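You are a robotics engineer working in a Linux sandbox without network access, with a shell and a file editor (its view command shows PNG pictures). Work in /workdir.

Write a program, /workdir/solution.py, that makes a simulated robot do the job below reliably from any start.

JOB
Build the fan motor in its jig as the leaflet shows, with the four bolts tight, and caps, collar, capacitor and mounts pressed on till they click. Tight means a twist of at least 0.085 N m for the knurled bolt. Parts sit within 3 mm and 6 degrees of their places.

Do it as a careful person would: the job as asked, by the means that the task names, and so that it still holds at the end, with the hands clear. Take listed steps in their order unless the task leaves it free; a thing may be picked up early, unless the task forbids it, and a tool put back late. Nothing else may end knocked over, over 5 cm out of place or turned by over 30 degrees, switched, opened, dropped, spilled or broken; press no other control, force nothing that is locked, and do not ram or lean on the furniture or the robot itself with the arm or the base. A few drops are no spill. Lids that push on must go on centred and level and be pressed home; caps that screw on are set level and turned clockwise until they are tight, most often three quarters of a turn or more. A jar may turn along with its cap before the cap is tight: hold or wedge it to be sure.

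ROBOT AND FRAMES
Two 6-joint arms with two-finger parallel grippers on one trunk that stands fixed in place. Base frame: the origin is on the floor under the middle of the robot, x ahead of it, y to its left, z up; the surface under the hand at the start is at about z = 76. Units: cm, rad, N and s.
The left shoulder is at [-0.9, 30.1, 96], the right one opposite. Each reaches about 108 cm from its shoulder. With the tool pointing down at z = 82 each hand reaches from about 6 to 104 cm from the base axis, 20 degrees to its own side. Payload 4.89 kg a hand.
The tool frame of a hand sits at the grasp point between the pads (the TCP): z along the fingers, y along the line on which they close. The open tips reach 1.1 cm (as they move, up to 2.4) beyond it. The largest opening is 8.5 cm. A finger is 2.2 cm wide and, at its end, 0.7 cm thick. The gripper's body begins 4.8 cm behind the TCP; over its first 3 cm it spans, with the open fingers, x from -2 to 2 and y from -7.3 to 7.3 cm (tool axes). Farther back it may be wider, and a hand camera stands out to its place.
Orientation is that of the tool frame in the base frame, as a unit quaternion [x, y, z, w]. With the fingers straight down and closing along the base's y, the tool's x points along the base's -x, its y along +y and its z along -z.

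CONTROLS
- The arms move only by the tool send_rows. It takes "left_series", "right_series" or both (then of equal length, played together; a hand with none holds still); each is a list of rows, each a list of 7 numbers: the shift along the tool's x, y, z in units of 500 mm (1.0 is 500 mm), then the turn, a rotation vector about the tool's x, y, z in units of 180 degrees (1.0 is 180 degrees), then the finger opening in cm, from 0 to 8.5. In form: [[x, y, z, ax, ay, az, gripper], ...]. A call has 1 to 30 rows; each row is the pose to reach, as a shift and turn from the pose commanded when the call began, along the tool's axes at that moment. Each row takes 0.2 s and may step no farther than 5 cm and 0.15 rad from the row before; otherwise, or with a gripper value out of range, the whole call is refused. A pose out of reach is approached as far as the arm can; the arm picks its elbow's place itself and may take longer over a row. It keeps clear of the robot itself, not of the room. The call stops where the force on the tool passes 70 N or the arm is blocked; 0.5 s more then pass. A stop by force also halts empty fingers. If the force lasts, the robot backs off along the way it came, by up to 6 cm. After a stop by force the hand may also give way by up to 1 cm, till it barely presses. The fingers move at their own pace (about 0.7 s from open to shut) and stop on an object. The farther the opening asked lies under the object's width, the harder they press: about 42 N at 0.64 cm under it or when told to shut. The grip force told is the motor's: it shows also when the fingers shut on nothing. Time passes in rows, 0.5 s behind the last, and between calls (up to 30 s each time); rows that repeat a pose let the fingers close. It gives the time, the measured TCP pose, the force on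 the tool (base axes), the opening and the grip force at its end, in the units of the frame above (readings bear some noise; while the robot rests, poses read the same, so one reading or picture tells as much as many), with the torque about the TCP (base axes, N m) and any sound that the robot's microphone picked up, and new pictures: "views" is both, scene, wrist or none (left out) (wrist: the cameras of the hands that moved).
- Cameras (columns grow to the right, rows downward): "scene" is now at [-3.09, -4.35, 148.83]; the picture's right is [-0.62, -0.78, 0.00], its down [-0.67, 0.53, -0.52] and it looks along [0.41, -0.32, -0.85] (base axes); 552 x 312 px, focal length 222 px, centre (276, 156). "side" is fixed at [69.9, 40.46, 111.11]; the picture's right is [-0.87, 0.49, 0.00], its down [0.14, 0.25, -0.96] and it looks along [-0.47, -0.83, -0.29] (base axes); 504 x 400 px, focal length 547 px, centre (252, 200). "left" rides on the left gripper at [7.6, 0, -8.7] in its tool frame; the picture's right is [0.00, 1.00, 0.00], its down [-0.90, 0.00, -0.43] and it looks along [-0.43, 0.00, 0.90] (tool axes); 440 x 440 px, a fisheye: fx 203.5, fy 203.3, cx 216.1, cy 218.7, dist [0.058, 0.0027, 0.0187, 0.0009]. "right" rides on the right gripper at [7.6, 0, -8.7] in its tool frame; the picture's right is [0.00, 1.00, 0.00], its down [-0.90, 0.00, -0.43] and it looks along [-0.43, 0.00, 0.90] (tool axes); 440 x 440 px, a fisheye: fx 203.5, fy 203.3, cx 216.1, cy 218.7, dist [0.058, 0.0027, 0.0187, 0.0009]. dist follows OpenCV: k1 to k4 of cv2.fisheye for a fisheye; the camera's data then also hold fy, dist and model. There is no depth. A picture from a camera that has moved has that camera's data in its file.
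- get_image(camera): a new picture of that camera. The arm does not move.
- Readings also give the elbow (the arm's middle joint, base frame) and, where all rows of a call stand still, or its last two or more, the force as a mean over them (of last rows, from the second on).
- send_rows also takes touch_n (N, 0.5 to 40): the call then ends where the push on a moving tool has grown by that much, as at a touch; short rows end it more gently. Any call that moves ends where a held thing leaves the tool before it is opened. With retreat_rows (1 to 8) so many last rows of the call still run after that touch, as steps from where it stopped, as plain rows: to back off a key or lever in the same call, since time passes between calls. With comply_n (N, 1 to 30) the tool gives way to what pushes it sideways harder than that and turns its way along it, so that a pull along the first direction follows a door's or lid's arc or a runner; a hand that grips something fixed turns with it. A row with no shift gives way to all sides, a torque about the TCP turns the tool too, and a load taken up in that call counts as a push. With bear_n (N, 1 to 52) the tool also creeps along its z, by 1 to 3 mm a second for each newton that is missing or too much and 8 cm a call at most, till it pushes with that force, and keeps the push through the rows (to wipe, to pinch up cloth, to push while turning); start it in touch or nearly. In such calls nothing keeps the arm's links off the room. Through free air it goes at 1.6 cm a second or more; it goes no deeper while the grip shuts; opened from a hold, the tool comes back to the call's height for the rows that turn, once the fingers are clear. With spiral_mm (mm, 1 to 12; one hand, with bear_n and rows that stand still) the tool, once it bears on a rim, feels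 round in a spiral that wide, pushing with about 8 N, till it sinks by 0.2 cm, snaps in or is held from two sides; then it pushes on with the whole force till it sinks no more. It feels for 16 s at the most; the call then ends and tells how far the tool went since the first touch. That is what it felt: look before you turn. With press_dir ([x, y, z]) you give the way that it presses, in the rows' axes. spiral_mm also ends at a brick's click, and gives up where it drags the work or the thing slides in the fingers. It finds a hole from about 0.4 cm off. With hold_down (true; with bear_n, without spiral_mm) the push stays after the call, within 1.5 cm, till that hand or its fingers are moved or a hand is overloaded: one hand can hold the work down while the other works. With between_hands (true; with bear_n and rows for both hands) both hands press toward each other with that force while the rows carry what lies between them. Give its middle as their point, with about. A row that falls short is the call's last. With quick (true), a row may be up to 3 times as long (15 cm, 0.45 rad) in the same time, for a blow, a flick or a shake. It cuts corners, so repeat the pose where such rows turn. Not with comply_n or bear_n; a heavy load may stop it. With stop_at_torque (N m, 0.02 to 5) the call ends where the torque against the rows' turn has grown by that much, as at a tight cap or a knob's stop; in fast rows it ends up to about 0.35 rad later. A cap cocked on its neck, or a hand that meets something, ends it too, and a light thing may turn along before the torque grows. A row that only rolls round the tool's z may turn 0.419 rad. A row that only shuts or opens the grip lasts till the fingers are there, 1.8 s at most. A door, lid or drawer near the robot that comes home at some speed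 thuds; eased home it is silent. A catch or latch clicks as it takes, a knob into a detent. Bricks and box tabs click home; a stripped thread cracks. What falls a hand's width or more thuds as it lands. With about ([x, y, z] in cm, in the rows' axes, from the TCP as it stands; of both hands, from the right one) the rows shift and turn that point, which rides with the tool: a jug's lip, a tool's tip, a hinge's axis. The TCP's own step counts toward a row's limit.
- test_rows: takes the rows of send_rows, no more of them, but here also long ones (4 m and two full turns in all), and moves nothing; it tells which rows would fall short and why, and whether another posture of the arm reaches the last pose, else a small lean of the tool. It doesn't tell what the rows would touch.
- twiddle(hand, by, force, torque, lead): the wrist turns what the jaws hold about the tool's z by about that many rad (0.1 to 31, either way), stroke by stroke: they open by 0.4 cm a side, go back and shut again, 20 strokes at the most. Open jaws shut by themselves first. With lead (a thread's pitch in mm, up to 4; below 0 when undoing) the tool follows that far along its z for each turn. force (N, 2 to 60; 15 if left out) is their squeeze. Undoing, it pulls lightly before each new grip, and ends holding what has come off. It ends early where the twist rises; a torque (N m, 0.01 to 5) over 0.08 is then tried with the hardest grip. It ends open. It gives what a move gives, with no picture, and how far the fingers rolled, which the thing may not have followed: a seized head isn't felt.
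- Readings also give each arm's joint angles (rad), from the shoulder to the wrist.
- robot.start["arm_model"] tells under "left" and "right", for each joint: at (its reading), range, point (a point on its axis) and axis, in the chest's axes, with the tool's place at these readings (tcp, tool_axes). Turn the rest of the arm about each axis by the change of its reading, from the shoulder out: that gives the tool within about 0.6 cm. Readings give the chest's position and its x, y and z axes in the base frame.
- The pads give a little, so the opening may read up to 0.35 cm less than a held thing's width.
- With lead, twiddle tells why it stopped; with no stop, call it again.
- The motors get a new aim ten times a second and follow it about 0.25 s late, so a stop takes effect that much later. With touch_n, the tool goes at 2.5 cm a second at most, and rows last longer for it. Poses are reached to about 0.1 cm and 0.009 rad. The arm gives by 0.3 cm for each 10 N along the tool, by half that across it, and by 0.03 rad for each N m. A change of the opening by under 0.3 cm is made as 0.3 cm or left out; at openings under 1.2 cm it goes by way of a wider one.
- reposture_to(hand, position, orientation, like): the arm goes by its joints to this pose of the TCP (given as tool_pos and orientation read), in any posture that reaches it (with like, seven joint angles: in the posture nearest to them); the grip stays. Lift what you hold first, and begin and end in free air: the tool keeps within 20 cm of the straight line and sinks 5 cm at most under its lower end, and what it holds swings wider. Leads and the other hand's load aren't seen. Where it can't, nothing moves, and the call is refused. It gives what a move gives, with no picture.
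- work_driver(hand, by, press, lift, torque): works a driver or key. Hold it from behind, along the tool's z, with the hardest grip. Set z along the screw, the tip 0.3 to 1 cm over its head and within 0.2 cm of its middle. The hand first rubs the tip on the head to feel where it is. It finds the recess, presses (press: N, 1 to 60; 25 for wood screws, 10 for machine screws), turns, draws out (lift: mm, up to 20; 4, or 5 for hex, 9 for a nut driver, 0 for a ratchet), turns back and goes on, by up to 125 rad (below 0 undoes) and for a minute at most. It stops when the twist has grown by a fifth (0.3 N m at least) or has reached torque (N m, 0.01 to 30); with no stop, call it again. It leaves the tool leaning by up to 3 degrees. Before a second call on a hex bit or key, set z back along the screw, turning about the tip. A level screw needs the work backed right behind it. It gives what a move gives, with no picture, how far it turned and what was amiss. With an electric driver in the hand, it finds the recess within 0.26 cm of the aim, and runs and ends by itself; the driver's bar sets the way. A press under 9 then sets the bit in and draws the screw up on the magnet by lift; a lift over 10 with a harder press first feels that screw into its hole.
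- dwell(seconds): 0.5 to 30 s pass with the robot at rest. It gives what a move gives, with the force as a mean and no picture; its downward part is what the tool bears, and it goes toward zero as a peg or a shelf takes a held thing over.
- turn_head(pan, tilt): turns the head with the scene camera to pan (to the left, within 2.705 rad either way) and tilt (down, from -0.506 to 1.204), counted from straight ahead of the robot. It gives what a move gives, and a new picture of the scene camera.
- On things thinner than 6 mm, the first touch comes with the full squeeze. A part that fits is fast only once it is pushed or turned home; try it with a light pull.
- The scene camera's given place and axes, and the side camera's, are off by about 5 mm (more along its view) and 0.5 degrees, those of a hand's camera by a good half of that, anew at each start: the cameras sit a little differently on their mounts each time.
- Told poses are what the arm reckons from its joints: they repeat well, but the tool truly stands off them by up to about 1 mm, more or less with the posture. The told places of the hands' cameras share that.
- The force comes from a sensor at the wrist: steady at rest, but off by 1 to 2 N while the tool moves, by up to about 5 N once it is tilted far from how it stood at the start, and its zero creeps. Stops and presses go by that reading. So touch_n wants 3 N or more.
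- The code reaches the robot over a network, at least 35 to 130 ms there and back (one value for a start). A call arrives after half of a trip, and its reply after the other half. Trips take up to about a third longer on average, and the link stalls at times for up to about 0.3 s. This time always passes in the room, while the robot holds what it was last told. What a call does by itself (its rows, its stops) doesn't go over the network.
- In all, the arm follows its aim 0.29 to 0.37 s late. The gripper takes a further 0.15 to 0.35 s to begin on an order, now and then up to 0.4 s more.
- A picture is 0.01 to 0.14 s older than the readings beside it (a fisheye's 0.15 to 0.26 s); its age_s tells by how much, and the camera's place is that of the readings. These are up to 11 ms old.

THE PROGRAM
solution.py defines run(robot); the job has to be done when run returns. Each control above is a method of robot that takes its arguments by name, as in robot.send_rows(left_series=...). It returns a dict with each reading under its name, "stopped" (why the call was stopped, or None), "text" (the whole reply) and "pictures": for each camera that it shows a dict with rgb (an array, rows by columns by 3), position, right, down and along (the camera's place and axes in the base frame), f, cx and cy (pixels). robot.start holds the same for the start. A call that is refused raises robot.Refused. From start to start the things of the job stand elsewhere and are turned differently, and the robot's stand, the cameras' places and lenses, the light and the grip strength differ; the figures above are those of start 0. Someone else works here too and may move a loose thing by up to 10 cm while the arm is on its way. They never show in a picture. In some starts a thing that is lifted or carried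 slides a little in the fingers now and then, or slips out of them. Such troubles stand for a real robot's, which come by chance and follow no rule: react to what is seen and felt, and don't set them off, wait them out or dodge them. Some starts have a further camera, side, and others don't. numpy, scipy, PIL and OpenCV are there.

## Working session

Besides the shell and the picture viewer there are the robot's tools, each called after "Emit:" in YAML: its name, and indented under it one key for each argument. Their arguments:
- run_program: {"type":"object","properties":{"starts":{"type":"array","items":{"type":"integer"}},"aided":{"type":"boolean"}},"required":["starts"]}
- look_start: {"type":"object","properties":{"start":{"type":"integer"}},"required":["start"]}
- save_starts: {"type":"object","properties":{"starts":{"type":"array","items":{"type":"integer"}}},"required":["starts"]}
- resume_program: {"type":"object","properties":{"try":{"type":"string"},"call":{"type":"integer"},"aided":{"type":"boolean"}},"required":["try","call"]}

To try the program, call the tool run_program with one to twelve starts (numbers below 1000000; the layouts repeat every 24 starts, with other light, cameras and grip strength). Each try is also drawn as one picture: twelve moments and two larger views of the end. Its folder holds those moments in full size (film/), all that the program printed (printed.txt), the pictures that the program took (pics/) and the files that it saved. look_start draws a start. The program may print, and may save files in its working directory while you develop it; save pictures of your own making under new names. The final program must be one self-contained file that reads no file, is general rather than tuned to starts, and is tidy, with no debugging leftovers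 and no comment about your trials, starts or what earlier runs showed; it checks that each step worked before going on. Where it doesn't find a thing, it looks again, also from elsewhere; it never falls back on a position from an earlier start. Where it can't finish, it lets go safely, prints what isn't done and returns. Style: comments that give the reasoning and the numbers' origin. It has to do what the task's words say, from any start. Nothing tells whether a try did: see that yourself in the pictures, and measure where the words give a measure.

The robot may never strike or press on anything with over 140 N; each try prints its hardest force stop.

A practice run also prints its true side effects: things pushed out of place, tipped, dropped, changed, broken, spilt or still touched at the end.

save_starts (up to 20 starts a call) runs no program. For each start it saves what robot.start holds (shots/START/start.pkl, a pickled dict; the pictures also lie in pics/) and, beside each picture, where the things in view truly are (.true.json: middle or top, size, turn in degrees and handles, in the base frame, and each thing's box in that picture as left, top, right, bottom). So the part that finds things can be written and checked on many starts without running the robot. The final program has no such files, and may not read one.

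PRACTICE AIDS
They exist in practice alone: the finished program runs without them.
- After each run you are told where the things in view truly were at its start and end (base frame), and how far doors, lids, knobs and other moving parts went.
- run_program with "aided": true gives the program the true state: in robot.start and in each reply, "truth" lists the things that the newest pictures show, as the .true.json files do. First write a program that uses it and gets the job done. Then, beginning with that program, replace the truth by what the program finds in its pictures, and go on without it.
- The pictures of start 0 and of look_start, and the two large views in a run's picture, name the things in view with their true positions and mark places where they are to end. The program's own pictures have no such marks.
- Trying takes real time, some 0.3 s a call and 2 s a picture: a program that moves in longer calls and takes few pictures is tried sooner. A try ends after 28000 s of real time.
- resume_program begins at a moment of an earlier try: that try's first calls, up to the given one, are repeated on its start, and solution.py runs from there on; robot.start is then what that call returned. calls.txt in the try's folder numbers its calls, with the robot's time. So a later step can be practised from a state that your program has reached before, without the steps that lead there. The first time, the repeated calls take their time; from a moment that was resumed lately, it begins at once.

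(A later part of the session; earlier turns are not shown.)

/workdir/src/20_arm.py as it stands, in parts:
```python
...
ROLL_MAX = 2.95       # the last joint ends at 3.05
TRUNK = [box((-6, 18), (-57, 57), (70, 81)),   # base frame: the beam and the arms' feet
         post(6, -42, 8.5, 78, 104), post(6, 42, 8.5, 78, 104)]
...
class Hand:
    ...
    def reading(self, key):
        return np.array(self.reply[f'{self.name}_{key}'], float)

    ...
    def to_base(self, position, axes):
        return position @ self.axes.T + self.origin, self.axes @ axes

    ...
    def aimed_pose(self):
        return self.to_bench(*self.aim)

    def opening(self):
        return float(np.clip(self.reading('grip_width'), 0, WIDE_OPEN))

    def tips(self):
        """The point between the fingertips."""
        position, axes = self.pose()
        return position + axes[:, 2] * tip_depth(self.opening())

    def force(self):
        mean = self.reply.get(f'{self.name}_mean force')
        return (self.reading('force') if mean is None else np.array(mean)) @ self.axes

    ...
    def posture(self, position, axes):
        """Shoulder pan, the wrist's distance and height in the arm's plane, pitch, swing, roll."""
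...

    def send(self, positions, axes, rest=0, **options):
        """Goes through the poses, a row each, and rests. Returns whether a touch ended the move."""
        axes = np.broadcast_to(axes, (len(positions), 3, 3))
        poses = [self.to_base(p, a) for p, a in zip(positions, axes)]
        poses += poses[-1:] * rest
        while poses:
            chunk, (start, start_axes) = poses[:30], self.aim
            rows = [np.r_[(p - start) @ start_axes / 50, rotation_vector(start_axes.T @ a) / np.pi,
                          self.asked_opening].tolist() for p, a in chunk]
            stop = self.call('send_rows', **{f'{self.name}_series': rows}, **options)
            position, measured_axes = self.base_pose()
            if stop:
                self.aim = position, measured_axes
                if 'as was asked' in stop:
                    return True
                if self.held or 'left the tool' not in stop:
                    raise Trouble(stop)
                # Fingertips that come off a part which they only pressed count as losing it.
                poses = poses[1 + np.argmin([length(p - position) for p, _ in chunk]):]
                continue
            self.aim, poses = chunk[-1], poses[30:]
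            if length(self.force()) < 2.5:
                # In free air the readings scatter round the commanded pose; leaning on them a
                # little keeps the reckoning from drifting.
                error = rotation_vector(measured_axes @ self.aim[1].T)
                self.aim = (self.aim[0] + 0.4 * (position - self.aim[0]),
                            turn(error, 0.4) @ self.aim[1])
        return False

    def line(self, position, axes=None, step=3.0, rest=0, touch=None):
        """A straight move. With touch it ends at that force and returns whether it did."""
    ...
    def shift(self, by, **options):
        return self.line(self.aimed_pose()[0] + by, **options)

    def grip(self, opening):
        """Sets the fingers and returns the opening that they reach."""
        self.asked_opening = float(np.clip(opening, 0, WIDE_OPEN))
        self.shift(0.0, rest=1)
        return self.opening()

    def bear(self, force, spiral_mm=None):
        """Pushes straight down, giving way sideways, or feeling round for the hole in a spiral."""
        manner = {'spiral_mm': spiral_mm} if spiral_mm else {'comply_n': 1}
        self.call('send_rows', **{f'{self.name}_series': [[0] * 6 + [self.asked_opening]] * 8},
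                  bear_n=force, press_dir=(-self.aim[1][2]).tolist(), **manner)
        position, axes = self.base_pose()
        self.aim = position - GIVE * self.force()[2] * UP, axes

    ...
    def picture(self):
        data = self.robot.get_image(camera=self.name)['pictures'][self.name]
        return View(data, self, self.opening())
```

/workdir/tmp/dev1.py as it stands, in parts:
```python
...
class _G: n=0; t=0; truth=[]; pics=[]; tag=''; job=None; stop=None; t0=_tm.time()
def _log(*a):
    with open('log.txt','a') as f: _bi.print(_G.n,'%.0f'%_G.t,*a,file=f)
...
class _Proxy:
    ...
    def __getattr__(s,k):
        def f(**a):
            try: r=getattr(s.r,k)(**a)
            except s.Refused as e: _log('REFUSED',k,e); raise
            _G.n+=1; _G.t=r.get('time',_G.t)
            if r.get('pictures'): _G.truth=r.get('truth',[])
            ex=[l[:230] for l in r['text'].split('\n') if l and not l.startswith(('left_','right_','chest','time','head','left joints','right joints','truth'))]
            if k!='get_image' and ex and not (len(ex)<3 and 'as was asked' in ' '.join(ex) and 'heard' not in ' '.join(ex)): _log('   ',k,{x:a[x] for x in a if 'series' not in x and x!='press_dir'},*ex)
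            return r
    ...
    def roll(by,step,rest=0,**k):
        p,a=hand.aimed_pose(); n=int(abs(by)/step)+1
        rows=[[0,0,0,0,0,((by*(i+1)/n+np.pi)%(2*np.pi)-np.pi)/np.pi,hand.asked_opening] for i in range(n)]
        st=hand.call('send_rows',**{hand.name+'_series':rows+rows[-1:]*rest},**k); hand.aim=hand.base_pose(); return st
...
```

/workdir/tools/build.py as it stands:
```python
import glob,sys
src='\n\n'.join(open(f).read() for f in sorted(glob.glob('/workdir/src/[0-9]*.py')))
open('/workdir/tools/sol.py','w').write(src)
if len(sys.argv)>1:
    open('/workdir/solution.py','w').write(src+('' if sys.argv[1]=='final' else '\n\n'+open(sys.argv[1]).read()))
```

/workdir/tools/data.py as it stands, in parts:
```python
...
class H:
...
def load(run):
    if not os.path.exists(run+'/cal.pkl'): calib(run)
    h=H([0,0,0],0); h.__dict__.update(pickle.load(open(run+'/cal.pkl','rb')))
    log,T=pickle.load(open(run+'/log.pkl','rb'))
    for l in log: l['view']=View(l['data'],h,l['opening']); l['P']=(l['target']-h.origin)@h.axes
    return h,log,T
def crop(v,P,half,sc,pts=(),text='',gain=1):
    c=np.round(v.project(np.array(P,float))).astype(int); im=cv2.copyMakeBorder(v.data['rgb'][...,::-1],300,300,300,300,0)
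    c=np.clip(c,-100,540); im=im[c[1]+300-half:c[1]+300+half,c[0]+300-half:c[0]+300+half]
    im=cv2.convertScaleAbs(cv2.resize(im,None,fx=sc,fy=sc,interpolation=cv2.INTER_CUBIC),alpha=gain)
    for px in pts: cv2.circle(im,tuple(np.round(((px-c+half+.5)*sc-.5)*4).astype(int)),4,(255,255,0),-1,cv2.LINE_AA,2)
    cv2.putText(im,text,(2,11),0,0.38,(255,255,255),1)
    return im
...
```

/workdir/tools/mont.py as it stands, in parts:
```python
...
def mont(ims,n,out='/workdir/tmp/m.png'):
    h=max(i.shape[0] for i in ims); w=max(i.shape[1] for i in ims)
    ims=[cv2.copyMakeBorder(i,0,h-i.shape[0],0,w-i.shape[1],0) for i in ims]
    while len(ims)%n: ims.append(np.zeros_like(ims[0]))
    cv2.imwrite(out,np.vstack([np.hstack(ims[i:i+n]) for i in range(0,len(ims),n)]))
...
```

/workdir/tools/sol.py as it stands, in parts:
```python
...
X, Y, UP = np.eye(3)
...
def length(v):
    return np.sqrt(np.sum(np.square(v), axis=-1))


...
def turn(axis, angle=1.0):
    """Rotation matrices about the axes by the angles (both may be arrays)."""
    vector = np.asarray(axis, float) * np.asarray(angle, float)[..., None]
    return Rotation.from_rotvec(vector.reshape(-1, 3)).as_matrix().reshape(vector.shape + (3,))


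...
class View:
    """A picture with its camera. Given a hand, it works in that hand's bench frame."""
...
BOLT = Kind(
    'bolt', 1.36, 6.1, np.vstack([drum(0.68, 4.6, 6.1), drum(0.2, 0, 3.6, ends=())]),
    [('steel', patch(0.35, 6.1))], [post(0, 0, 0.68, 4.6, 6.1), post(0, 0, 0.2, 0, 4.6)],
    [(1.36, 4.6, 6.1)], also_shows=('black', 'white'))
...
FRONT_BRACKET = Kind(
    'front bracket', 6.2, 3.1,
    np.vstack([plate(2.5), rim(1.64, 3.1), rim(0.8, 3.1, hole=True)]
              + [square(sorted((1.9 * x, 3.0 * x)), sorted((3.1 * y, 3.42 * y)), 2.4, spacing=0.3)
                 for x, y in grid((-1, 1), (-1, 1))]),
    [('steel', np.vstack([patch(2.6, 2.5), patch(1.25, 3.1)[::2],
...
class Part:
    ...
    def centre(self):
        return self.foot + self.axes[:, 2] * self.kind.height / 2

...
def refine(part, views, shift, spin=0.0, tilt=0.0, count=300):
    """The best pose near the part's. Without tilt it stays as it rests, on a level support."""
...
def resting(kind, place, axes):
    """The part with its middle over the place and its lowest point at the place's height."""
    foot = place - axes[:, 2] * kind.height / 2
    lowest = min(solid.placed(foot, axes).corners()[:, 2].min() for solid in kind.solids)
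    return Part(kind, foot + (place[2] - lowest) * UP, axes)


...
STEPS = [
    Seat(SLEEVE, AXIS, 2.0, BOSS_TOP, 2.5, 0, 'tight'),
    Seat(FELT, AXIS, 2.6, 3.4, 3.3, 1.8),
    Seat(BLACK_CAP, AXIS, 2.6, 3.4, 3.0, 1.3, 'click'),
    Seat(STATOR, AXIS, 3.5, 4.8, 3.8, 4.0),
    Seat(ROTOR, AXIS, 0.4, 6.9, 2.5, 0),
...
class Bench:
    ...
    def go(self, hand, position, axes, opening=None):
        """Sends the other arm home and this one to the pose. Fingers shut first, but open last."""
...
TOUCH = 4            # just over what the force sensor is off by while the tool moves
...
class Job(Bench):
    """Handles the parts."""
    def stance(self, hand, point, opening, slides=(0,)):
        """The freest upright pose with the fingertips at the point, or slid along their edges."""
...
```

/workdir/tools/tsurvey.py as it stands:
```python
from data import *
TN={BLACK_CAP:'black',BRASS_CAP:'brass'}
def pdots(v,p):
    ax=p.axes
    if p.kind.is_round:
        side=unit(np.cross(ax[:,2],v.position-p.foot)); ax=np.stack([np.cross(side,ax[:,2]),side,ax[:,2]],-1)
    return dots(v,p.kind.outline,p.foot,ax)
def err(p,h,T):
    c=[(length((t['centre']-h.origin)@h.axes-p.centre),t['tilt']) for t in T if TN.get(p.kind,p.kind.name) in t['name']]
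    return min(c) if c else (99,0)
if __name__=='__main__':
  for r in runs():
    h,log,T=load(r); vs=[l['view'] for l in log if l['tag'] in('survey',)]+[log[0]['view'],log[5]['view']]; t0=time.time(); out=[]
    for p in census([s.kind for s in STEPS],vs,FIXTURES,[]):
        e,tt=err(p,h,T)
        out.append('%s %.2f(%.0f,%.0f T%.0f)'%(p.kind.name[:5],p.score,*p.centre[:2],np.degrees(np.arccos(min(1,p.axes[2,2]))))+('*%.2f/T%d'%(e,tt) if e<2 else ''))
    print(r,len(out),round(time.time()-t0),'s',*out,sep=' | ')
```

```bash
cd /workdir; cut -c1-420 runs/022_start7/log.txt | head -80
```

```text
246 477 STEP 9 bolt real 498 cpu 1
248 480  exam bolt [  0.74 -25.48   3.15] T0 s1.18 TRUE[-0.1  -0.07 -0.05] T0
248 480  pick right c0.1 L0/0 op1.0 held [0.   0.   4.77] to [-2.45 -2.45  3.6 ] T0
255 491    w 1.31 29.2 miss [0.03 0.   0.03]
257 493    inhand TRUE[-0.04 -0.08  0.02] T0 w 1.31
258 498    touch True foot [-2.41 -2.4   4.01] [-0.43 -0.42  0.1 ]
262 504    start [-2.44 -2.5   9.19] F [-0.39 -0.63 -0.34] T 0.010 w 2.11 0.0 j6 1.576 roll 1.28
263 505    +0.3 [-2.44 -2.47  9.2 ] F [-0.29 -0.71 -0.7 ] T 0.020 w 2.11 0.0 j6 1.573 roll 0.98
264 507    back [-2.44 -2.48  9.19] F [-0.22 -0.92 -0.4 ] T 0.000 w 2.11 0.1 j6 1.571 roll 2.90
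265 508    grip [-2.45 -2.45  9.16] F [-0.13 -0.54 -0.45] T 0.020 w 1.31 19.3 j6 1.571 roll 2.90
266 514    fwd [-2.49 -2.49  9.13] F [-2.41 -1.26 -0.7 ] T 0.010 w 1.31 19.5 j6 1.571 roll -2.90
268 519    back [-2.46 -2.46  9.26] F [-0.78 -0.49 -0.6 ] T 0.000 w 2.24 0.1 j6 1.574 roll 2.91
269 520    grip [-2.46 -2.46  9.21] F [-0.65 -0.31 -0.5 ] T 0.010 w 1.31 20.9 j6 1.576 roll 2.90
270 525    fwd [-2.52 -2.51  9.15] F [-2.12 -0.84 -0.5 ] T 0.020 w 1.31 20.8 j6 1.576 roll -2.90
272 530    back [-2.46 -2.44  9.26] F [-0.57 -0.42 -0.3 ] T -0.010 w 2.24 0.0 j6 1.574 roll 2.90
273 531    grip [-2.48 -2.49  9.22] F [-0.79 -0.9  -0.76] T 0.020 w 1.31 20.6 j6 1.574 roll 2.90
274 536    fwd [-2.49 -2.44  9.17] F [ 0.63 -0.92 -0.2 ] T 0.020 w 1.31 20.6 j6 1.574 roll -2.90
276 541    back [-2.48 -2.43  9.21] F [-0.36 -0.64 -0.5 ] T -0.010 w 2.24 0.0 j6 1.571 roll 2.91
277 543    grip [-2.48 -2.43  9.19] F [-0.46 -0.44 -0.34] T -0.010 w 1.31 20.3 j6 1.571 roll 2.90
278 548    fwd [-2.48 -2.44  9.13] F [-0.28 -0.42 -2.5 ] T -0.020 w 1.31 20.6 j6 1.573 roll -2.89
280 554    back [-2.44 -2.44  9.23] F [-0.21 -0.64 -0.7 ] T 0.010 w 2.24 0.0 j6 1.571 roll 2.90
281 555    grip [-2.45 -2.43  9.2 ] F [-0.94 -0.97 -0.55] T 0.010 w 1.31 19.5 j6 1.573 roll 2.90
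282 560    fwd [-2.46 -2.44  9.15] F [-0.28 -0.56 -0.4 ] T 0.030 w 1.31 20.1 j6 1.578 roll -2.91
284 565    back [-2.44 -2.44  9.23] F [-0.71 -0.56 -0.3 ] T 0.000 w 2.24 0.0 j6 1.574 roll 2.90
285 567    grip [-2.46 -2.44  9.19] F [-0.75 -0.48 -0.12] T -0.010 w 1.31 20.1 j6 1.574 roll 2.91
286 573    fwd [-2.45 -2.43  9.13] F [-0.64 -0.63 -2.9 ] T -0.020 w 1.31 20.5 j6 1.573 roll -2.90
288 579    back [-2.47 -2.44  9.2 ] F [-0.43 -0.42 -0.7 ] T 0.000 w 2.24 0.0 j6 1.571 roll 2.90
289 580    grip [-2.46 -2.43  9.18] F [-0.36 -0.18 -0.62] T 0.010 w 1.31 20.0 j6 1.571 roll 2.90
290 583     send_rows {'stop_at_torque': 0.05} stopped in row 9 (right hand): the torque grew by the amount asked; the commanded pose is now the measured one
290 583    fwd [-2.47 -2.44  9.18] F [-0.85 -0.28 -0.5 ] T -0.050 w 1.31 20.5 j6 1.574 roll -0.00
292 587    free [-2.47 -2.42  9.23] F [-0.52 -0.63 -0.58] T 0.000 w 2.24 0.0 j6 1.571 roll 2.50
292 587 ['stopped', 'text', 'time', 'left_tool_pos', 'left_orientation', 'left_force', 'left_mean force', 'left_ft_torque', 'left_grip_width', 'left_gripper_force', 'left_joint angles', 'left_elbow', 'right_tool_pos', 'right_orientation', 'right_force', 'right_mean force', 'right_ft_torque', 'right_grip_width', 'right_gripper_force', 'right_joint angles', 'right_elbow', "right joints allow a turn about the tool's z o
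293 589    hard [-2.48 -2.42  9.2 ] F [-0.62 -0.58 -0.62] T 0.000 w 1.31 37.3 j6 1.571 roll 2.50
294 590    step [-2.47 -2.42  9.2 ] F [-0.41 -0.67 -0.61] T 0.040 w 1.31 36.9 j6 1.571 roll 2.42
295 592    step [-2.47 -2.42  9.2 ] F [-0.55 -0.46 -0.59] T 0.040 w 1.31 37.0 j6 1.573 roll 2.35
296 594    step [-2.47 -2.42  9.2 ] F [-0.77 -0.82 -0.64] T 0.050 w 1.31 36.7 j6 1.573 roll 2.27
297 595    step [-2.48 -2.42  9.2 ] F [-0.51 -0.8  -0.69] T 0.070 w 1.31 36.5 j6 1.573 roll 2.19
298 597    step [-2.48 -2.42  9.2 ] F [-0.49 -0.5  -0.64] T 0.050 w 1.31 37.2 j6 1.573 roll 2.11
299 599    step [-2.48 -2.41  9.2 ] F [-0.7  -0.51 -0.66] T 0.080 w 1.31 36.7 j6 1.573 roll 2.03
300 600    step [-2.48 -2.41  9.2 ] F [-0.42 -0.94 -0.76] T 0.090 w 1.31 36.7 j6 1.573 roll 1.95
301 602    step [-2.48 -2.41  9.2 ] F [-0.59 -0.64 -0.59] T 0.060 w 1.34 36.8 j6 1.573 roll 1.87
302 603     send_rows {'stop_at_torque': 0.05} stopped in row 2 (right hand): the torque grew by the amount asked; the commanded pose is now the measured one
302 603    slow [-2.48 -2.41  9.2 ] F [-0.57 -0.28 -0.4 ] T -0.090 w 1.34 36.9 j6 1.573 roll 1.87
303 604    open [-2.48 -2.4   9.23] F [-0.47 -0.29 -0.51] T -0.010 w 2.21 0.0 j6 1.573 roll 1.87
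304 616     twiddle {'hand': 'right', 'by': 2, 'lead': 0.7, 'force': 20, 'torque': 0.095} fingers rolled: 0.0 strokes: 2 stopped: the twist at the wrist rose to the torque asked for
304 616    tw [-2.48 -2.39  9.23] F [-0.3  -0.49 -0.8 ] T 0.000 w 1.98 0.0 j6 1.573 roll 1.87
308 622    touch True tips [-2.43 -2.49  9.69] [-0.43 -0.42  0.2 ]
309 623 STEP 10 bolt real 915 cpu 3
309 623 END real 915 cpu 3
```

```bash
cd /workdir && python3 - <<'E'
p='/workdir/src/20_arm.py'; s=open(p).read()
s=s.replace("if 'as was asked' in stop:","if 'as was asked' in stop or 'the amount asked' in stop:")
s=s.replace("""    def send(self, positions, axes, rest=0, **options):
        \"\"\"Goes through the poses, a row each, and rests. Returns whether a touch ended the move.\"\"\"
        axes = np.broadcast_to(axes, (len(positions), 3, 3))
        poses = [self.to_base(p, a) for p, a in zip(positions, axes)]
""","""    def send(self, positions, axes, rest=0, openings=None, **options):
        \"\"\"Goes through the poses, a row each, and rests. Returns whether a touch ended the move.\"\"\"
        axes = np.broadcast_to(axes, (len(positions), 3, 3))
        openings = openings or [self.asked_opening] * len(positions)
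        self.asked_opening = openings[-1]
        poses = [(*self.to_base(p, a), o) for p, a, o in zip(positions, axes, openings)]
""")
s=s.replace("self.asked_opening].tolist() for p, a in chunk]","opening].tolist() for p, a, opening in chunk]")
s=s.replace("for p, _ in chunk]):]","for p, _, _ in chunk]):]").replace("self.aim, poses = chunk[-1], poses[30:]","self.aim, poses = chunk[-1][:2], poses[30:]")
s=s.replace("""    def bear(self""",'''    def roll(self, angle, step, sink, torque):
        """Turns clockwise about the tool's axis. Returns whether the torque ended the turn."""
        position, axes = self.aimed_pose()
        shares = np.linspace(0, 1, int(angle / step) + 2)[1:]
        return self.send(position - np.outer(shares, sink * UP), axes @ turn(UP, angle * shares),
                         stop_at_torque=torque)

    def roll_back(self, position, angle, opening, grip):
        """Lets go, turns back by the angle about the position and grips again."""
        axes = self.aimed_pose()[1]
        angles = np.r_[np.linspace(0, angle, int(abs(angle) / ROLL_STEP) + 2), angle]
        self.send(np.tile(position, (len(angles), 1)), axes @ turn(UP, -angles),
                  openings=[opening] * (len(angles) - 1) + [grip])

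    def bear(self''')
s=s.replace("TRUNK = [","ROLL_STEP = 0.41      # a row that only rolls may turn by 0.419\nTRUNK = [",1)
open(p,'w').write(s)
E
cat tools/dev.py > tmp/dev1.py && cat >> tmp/dev1.py <<'E'
_RESUME=('021_start7',245,None)
def _tighten(s,seat):
    hand,op=s.hands[0],BOLT.width+0.8
    position,axes=s.stance(hand,np.array([*seat.at,9.2]),op)
    s.go(hand,position+2*UP,axes,op); hand.line(position,step=0.4,rest=2,touch=TOUCH)
    def r(): return hand.posture(*hand.aimed_pose())[5]
    def show(t): _log('  ',t,hand.tips(),'F',hand.force(),'T %.2f'%hand.reading('ft_torque')[2],'w',hand.opening(),hand.reading('gripper_force'),'roll %.2f'%r())
    for k in range(9):
        hand.roll_back(hand.aimed_pose()[0],ROLL_MAX-r(),op,BOLT.width-0.6)
        st=hand.roll(2*ROLL_MAX,ROLL_STEP,0,0.05)
        if st: break
    show('fwd %d'%k)
    hand.roll_back(hand.aimed_pose()[0],ROLL_MAX-r(),op,0); show('hard')
    for t in (0.08,0.1,0.12,0.14)+((0.16,0.18,0.2,0.23,0.26,0.3,0.4) if seat is STEPS[12] else ()):
        st=hand.roll(min(1.0,r()+ROLL_MAX),0.05,0,t); show('to %.2f %s'%(t,st))
        _log('       ',[hand.robot.dwell(seconds=0.5)[hand.name+'_ft_torque'][2] for i in range(2)])
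        if not st: break
    hand.grip(op); hand.shift(2.5*UP)
Job.tighten=_tighten
def print(*a): _log('PRINT',*a); _bi.print(_G.n,*a); exit()
E
sed -i "s/if k!='get_image' and ex and not (len(ex)<3 and 'as was asked' in ' '.join(ex)/if k!='get_image' and ex and not (len(ex)<3 and ('as was asked' in ' '.join(ex) or 'amount asked' in ' '.join(ex))/" tools/dev.py tmp/dev1.py
python3 tools/build.py tmp/dev1.py
```

```text
(no output)
```

Emit:
resume_program:
  try: "021_start7"
  call: 245
  aided: true

```text
start 7: the program ran to its end; ended at 652 s after 76 calls; force stops 0; side effects: none; picture: runs/023_start7/film.png
truly, at the start (base frame, cm): sleeve bearing middle [53.4, 2.9, 77.9], turned 81.0 degrees; felt ring middle [54.1, -3.2, 78.3], turned -45.0 degrees; stator middle [60.1, 5.7, 78.9], turned -45.0 degrees; rotor middle [56.2, 14.1, 83.5], turned 32.0 degrees; nylon spacer middle [62.0, -18.1, 77.7], turned 26.0 degrees; fibre washer middle [56.6, -10.6, 78.1], turned -45.0 degrees; front bracket middle [84.3, -13.5, 78.7], turned -25.0 degrees; sleeve bearing middle [43.6, 0.7, 77.9], turned 130.0 degrees; felt ring middle [49.9, 1.1, 78.3], turned -45.0 degrees; black bearing cap middle [52.0, -8.0, 77.7], turned 55.0 degrees; knurled bolt middle [81.2, -29.8, 80.3], turned -45.0 degrees; knurled bolt middle [84.3, -26.7, 80.3], turned -45.0 degrees; knurled bolt middle [87.5, -23.5, 80.3], turned -45.0 degrees; knurled bolt middle [90.7, -20.3, 80.3], turned -45.0 degrees; brass bearing cap middle [67.4, -17.3, 77.7], turned -42.0 degrees; shaft collar middle [61.0, -10.1, 77.6], turned 120.0 degrees
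truly, at the end (base frame, cm): stator middle [69.0, -6.0, 82.4], turned -45.0 degrees; rotor middle [69.0, -6.0, 83.9], turned 16.0 degrees; front bracket middle [68.9, -6.0, 84.4], turned -45.0 degrees; sleeve bearing middle [68.9, -6.0, 86.1], turned 86.0 degrees; felt ring middle [49.9, 1.1, 78.3], turned -45.0 degrees; knurled bolt middle [81.2, -29.8, 80.3], turned -45.0 degrees; knurled bolt middle [68.9, -2.5, 84.2], turned -6.0 degrees; knurled bolt middle [68.9, -9.4, 83.8], turned -76.0 degrees; knurled bolt middle [90.7, -20.3, 80.3], turned -45.0 degrees; brass bearing cap middle [67.4, -17.3, 77.7], turned -42.0 degrees; shaft collar middle [61.0, -10.1, 77.6], turned 120.0 degrees; round capacitor middle [64.2, -12.6, 78.4], turned 117.0 degrees; rubber mount middle [59.1, -24.6, 76.8], turned 135.0 degrees; rubber mount middle [62.3, -2.9, 77.8], turned 47.0 degrees; rear bracket middle [70.3, -4.6, 80.3], turned -45.0 degrees; motor board middle [65.8, -9.2, 78.9], turned -45.0 degrees
truly, parts that move: right table drawer slides from 0 (shut) to 340 (open) mm: 0 at the start, 0 to 0 on the way, 0 at the end; left table drawer slides from 0 (shut) to 340 (open) mm: 0 at the start, 0 to 0 on the way, 0 at the end
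321 Trying again: the top of the bolt is felt +0.34 cm off its place.
```

```bash
cd /workdir; cut -c1-300 runs/023_start7/log.txt | head -150
```

```text
246 477 STEP 9 bolt real 10 cpu 1
248 480  exam bolt [  0.72 -25.47   3.15] T0 s1.19 TRUE[-0.08 -0.08 -0.05] T0
248 480  pick right c0.1 L0/0 op1.0 held [0.   0.   4.77] to [-2.45 -2.45  3.6 ] T0
255 490    w 1.31 29.2 miss [-0.01  0.    0.  ]
257 492    inhand TRUE[ 0.01 -0.03 -0.  ] T1 w 1.31
258 498    touch True foot [-2.52 -2.5   4.  ] [-0.43 -0.71  0.6 ]
276 572    fwd 6 [-2.5  -2.46  9.27] F [-0.22 -1.2  -0.1 ] T 0.01 w 1.31 20.9 roll 0.79
277 575    hard [-2.5  -2.42  9.32] F [-0.64 -0.63 -0.5 ] T 0.00 w 1.34 36.8 roll 2.95
278 579    to 0.08 True [-2.48 -2.43  9.32] F [-0.36 -0.64 -0.6 ] T -0.08 w 1.31 37.1 roll 2.58
280 581         [-0.03, -0.04]
281 582    to 0.10 True [-2.48 -2.43  9.32] F [-0.99 -0.42 -0.6 ] T -0.08 w 1.31 36.4 roll 2.53
283 584         [-0.03, -0.02]
284 586    to 0.12 True [-2.48 -2.42  9.31] F [-0.92 -0.35 -1.  ] T -0.09 w 1.31 36.4 roll 2.40
286 588         [-0.03, -0.01]
287 590    to 0.14 True [-2.48 -2.41  9.31] F [-0.71 -0.28 -0.5 ] T -0.09 w 1.31 37.0 roll 2.30
289 592         [-0.03, -0.02]
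293 598    touch True tips [-2.45 -2.48  9.68] [-0.28 -0.42  0.1 ]
294 600 STEP 10 bolt real 503 cpu 2
296 602  exam bolt [ -3.86 -25.53   3.15] T0 s1.01 TRUE[-0.03 -0.01 -0.05] T0
296 602  pick right c0.1 L0/0 op1.0 held [0.   0.   4.77] to [2.45 2.45 3.6 ] T0
303 612    w 1.34 30.4 miss [ 0.03  0.   -0.03]
305 615    inhand TRUE[-0.01 -0.09 -0.03] T0 w 1.34
306 621    touch True foot [2.56 2.54 3.99] [-0.07 -0.78 -0.5 ]
312 634    fwd 0 [2.48 2.41 9.15] F [-0.92 -0.77  0.  ] T -0.01 w 1.31 19.6 roll -1.29
313 639    hard [2.48 2.45 9.15] F [-0.71 -0.42 -0.5 ] T 0.02 w 1.31 36.7 roll 2.95
314 644    to 0.08 False [2.47 2.47 9.13] F [-0.28 -0.42 -0.3 ] T 0.01 w 1.31 36.9 roll 1.95
316 646         [-0.02, -0.01]
320 652    touch True tips [ 2.48  2.42 10.04] [-0.29 -0.71  0.2 ]
321 652 PRINT Trying again: the top of the bolt is felt +0.34 cm off its place.
321 652 END real 614 cpu 3
```

```bash
cd /workdir && python3 - <<'E'
p='/workdir/src/20_arm.py'; s=open(p).read()
old=s[s.index("    def roll(self"):s.index("    def roll_back(")]
s=s.replace(old,'''    def roll(self, angle, sink=0.0, **options):
        """Turns clockwise about the tool's axis. Returns whether a torque ended the turn."""
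        position, axes = self.aimed_pose()
        shares = np.linspace(0, 1, int(angle / ROLL_STEP) + 2)[1:]
        return self.send(position - np.outer(shares, sink * UP), axes @ turn(UP, angle * shares),
                         **options)

''')
open(p,'w').write(s)
E
cat tools/dev.py > tmp/dev1.py && cat >> tmp/dev1.py <<'E'
_RESUME=('021_start7',245,None)
def _tighten(s,seat):
    hand,op=s.hands[0],BOLT.width+0.8
    position,axes=s.stance(hand,np.array([*seat.at,9.2]),op)
    s.go(hand,position+2*UP,axes,op); hand.line(position,step=0.4,rest=2,touch=TOUCH)
    def r(): return hand.posture(*hand.aimed_pose())[5]
    def yaw():
        hand.picture(); return [t['yaw'] for t in _G.truth if 'bolt' in t['name'] and length(((t['centre']-hand.origin)@hand.axes)[:2]-seat.at)<1]
    for k in range(12):
        hand.roll_back(position,ROLL_MAX-r(),op,BOLT.width-0.6)
        if not hand.roll(2*ROLL_MAX,0.03,stop_at_torque=0.06): continue
        _log('  stop in stroke',k,'%.2f'%r())
        hand.roll_back(position,max(1.5-r(),0),op,0); tw=[]
        if seat is STEPS[9]:
            _log(yaw())
            for j in range(4):
                tw=[]
                for i in range(7): hand.roll(0.15); tw.append(hand.reading('ft_torque')[2])
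                _log('  ',np.array(tw),'%.2f'%r(),yaw(),hand.force(),hand.opening())
            break
        while r()>-2.7:
            hand.roll(0.15); tw.append(hand.reading('ft_torque')[2])
            if len(tw)>=3 and not 0.025<np.mean(tw[-3:])<0.105: break
        _log('  ',np.array(tw))
        if np.mean(tw[-3:])>0.07: break
    hand.grip(op); hand.shift(2.5*UP)
Job.tighten=_tighten
def print(*a): _log('PRINT',*a); _bi.print(_G.n,*a); exit()
E
python3 tools/build.py tmp/dev1.py
```

```text
(no output)
```

Emit:
resume_program:
  try: "021_start7"
  call: 245
  aided: true

```text
start 7: the program ran to its end; ended at 836 s after 159 calls; force stops 0; side effects: none; picture: runs/024_start7/film.png
truly, at the start (base frame, cm): sleeve bearing middle [53.4, 2.9, 77.9], turned 81.0 degrees; felt ring middle [54.1, -3.2, 78.3], turned -45.0 degrees; stator middle [60.1, 5.7, 78.9], turned -45.0 degrees; rotor middle [56.2, 14.1, 83.5], turned 32.0 degrees; nylon spacer middle [62.0, -18.1, 77.7], turned 26.0 degrees; fibre washer middle [56.6, -10.6, 78.1], turned -45.0 degrees; front bracket middle [84.3, -13.5, 78.7], turned -25.0 degrees; sleeve bearing middle [43.6, 0.7, 77.9], turned 130.0 degrees; felt ring middle [49.9, 1.1, 78.3], turned -45.0 degrees; black bearing cap middle [52.0, -8.0, 77.7], turned 55.0 degrees; knurled bolt middle [81.2, -29.8, 80.3], turned -45.0 degrees; knurled bolt middle [84.3, -26.7, 80.3], turned -45.0 degrees; knurled bolt middle [87.5, -23.5, 80.3], turned -45.0 degrees; knurled bolt middle [90.7, -20.3, 80.3], turned -45.0 degrees; brass bearing cap middle [67.4, -17.3, 77.7], turned -42.0 degrees; shaft collar middle [61.0, -10.1, 77.6], turned 120.0 degrees
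truly, at the end (base frame, cm): stator middle [69.0, -6.0, 82.4], turned -45.0 degrees; rotor middle [68.9, -6.0, 83.9], turned 16.0 degrees; front bracket middle [68.9, -6.0, 84.4], turned -45.0 degrees; sleeve bearing middle [68.9, -6.0, 86.1], turned 85.0 degrees; felt ring middle [49.9, 1.1, 78.3], turned -45.0 degrees; knurled bolt middle [77.5, -15.6, 77.9], turned 14.0 degrees; knurled bolt middle [68.9, -2.5, 83.8], turned -20.0 degrees; knurled bolt middle [68.9, -9.4, 83.8], turned -99.0 degrees; knurled bolt middle [65.5, -6.0, 83.8], turned 9.0 degrees; brass bearing cap middle [67.4, -17.3, 77.7], turned -42.0 degrees; shaft collar middle [61.0, -10.1, 77.6], turned 120.0 degrees; round capacitor middle [64.2, -12.6, 78.4], turned 117.0 degrees; rubber mount middle [59.1, -24.6, 76.8], turned 135.0 degrees; rubber mount middle [62.3, -2.9, 77.8], turned 47.0 degrees; rear bracket middle [70.3, -4.6, 80.3], turned -45.0 degrees; motor board middle [65.8, -9.2, 78.9], turned -45.0 degrees
truly, parts that move: right table drawer slides from 0 (shut) to 340 (open) mm: 0 at the start, 0 to 0 on the way, 0 at the end; left table drawer slides from 0 (shut) to 340 (open) mm: 0 at the start, 0 to 0 on the way, 0 at the end
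404 Trying again: stopped in row 7 (right hand): the held thing left the tool; the commanded pose is now the measured one.
```

```bash
cd /workdir; cut -c1-300 runs/024_start7/log.txt | head -150
```

```text
246 477 STEP 9 bolt real 8 cpu 0
248 480  exam bolt [  0.69 -25.44   3.15] T0 s1.16 TRUE[-0.06 -0.11 -0.05] T0
248 480  pick right c0.1 L0/0 op1.0 held [0.   0.   4.77] to [-2.45 -2.45  3.6 ] T0
255 490    w 1.31 28.4 miss [-0.03  0.    0.02]
257 492    inhand TRUE[-0.08 -0.06  0.01] T1 w 1.31
258 497    touch True foot [-2.47 -2.46  4.02] [-0.14 -0.99  0.2 ]
276 568   stop in stroke 6 0.72
278 571 [-53.0]
286 577    [0.05 0.1  0.12 0.13 0.06 0.08 0.13] 0.45 [-89.0] [-0.78 -0.49 -0.2 ] 1.31
294 583    [0.16 0.15 0.05 0.14 0.13 0.07 0.07] -0.60 [-96.0] [-1.06 -0.77 -0.1 ] 1.31
302 589    [ 0.16  0.12  0.08  0.11  0.15  0.09 -0.02] -1.65 [-98.0] [-2.76 -1.9   0.  ] 1.31
310 595    [0.13 0.14 0.07 0.1  0.16 0.11 0.06] -2.70 [-99.0] [-0.14 -0.42 -0.9 ] 1.31
314 603    touch True tips [-2.38 -2.49  9.69] [-0.64 -0.07  0.2 ]
315 604 STEP 10 bolt real 397 cpu 2
317 607  exam bolt [ -3.78 -25.59   3.15] T0 s1.01 TRUE[-0.1   0.05 -0.05] T0
317 607  pick right c0.1 L0/0 op1.0 held [0.   0.   4.77] to [2.45 2.45 3.6 ] T0
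324 618    w 1.31 30.1 miss [-0.04  0.   -0.01]
326 620    inhand TRUE[ 0.01 -0.06  0.05] T0 w 1.31
327 626    touch True foot [2.45 2.48 4.  ] [-0.85 -0.7   0.4 ]
345 699   stop in stroke 6 0.89
349 704    [0.1  0.1  0.13]
353 710    touch True tips [2.49 2.46 9.69] [-0.42 -0.14  0.4 ]
354 711 STEP 11 bolt real 769 cpu 4
356 714  exam bolt [  5.22 -25.54   3.15] T0 s1.16 TRUE[-0.05 -0.02 -0.05] T0
356 714  pick right c0.1 L0/0 op1.0 held [0.   0.   4.77] to [-2.45  2.45  3.6 ] T0
363 724    w 1.31 30.6 miss [-0.01  0.   -0.01]
365 728    inhand TRUE[-0.04 -0.07  0.01] T0 w 1.31
366 733    touch True foot [-2.42  2.46  4.  ] [-0.36 -0.49 -0.1 ]
384 808   stop in stroke 6 0.34
388 813    [0.08 0.14 0.15]
392 819    touch True tips [-2.42  2.39  9.68] [-0.78  0.07  0.4 ]
393 820 STEP 12 bolt real 1146 cpu 5
395 823  exam bolt [ -8.27 -25.49   3.15] T0 s0.97 TRUE[-0.   -0.03 -0.05] T0
395 823  pick right c0.1 L0/0 op1.0 held [0.   0.   4.77] to [ 2.45 -2.45  3.6 ] T0
402 834    w 1.34 30.4 miss [ 0.01  0.   -0.02]
403 835     send_rows {} stopped in row 7 (right hand): the held thing left the tool; the commanded pose is now the measured one
404 836 PRINT Trying again: stopped in row 7 (right hand): the held thing left the tool; the commanded pose is now the measured one.
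404 836 END real 1173 cpu 6
```

```bash
cd /workdir && grep -h -B4 "left the tool" runs/01*/printed.txt | cut -c1-200 | grep -v "^ *[~^]\|File" | head -24
cat > tools/rl.py <<'E'
from tsurvey import *
KN={s.kind.name:s.kind for s in STEPS}
class U(pickle.Unpickler):
    def persistent_load(s,n): return KN[n]
def rdir(r): return glob.glob('/workdir/runs/%s*'%r)[0]
def pics(r):
    d=rdir(r); P=U(open(d+'/pics.pkl','rb')).load()
    fs=sorted([f for f in glob.glob(d+'/pics/*.png') if not os.path.basename(f).startswith('000') and 'scene' not in f],key=lambda f:int(os.path.basename(f).split('_')[0]))
    assert len(fs)==len(P),(len(fs),len(P))
    for p,f in zip(P,fs): p['file']=f
    return P
def view(p):
    h=H([0,0,0],0); h.origin,h.axes,h.camera_error,h.balance=p['frame']; p['h']=h
    return View(dict(p['data'],rgb=cv2.imread(p['file'])[...,::-1]),h,p['opening'])
def true(p,name): return [((t['centre']-p['frame'][0])@p['frame'][1],t['tilt'],t['yaw']) for t in p['truth'] if name in t['name']]
def ps(p): return '%s %s T%.0f s%.2f'%(p.kind.name,p.centre.round(2),np.degrees(np.arccos(np.clip(p.axes[2,2],-1,1))),p.score)
E
cat > tmp/t7.py <<'E'
from rl import *
P=pics('021_start7'); ims=[]
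L=[p for p in P if p['tag']=='front bracket'][:3]; vs=[view(p) for p in L]
c=true(L[0],'front')[0][0]
q=max([refine(resting(FRONT_BRACKET,c*[1,1,0],turn(UP,a)),vs,0.1,0.8) for a in (0,1.57)],key=lambda p:p.score); print(ps(q),c)
ims+=[crop(v,q.centre+UP,64,2.5,pdots(v,q)) for v in vs]
L=[p for p in P if 350<p['n']<=356]; vs=[view(p) for p in L]; c=[t for t in true(L[0],'bolt') if t[1]>80][0][0]
ims+=[crop(v,c,53,3) for v in vs]
mont(ims,3)
E
./py tmp/t7.py
```

```text
                     **({'touch_n': touch} if touch else {}))
    raise Trouble(stop)
sol.Trouble: stopped in row 2 (right hand): the held thing left the tool; the commanded pose is now the measured one
front bracket [  5.49 -16.24   1.55] T0 s0.95 [  5.479 -16.231   1.5  ]
```

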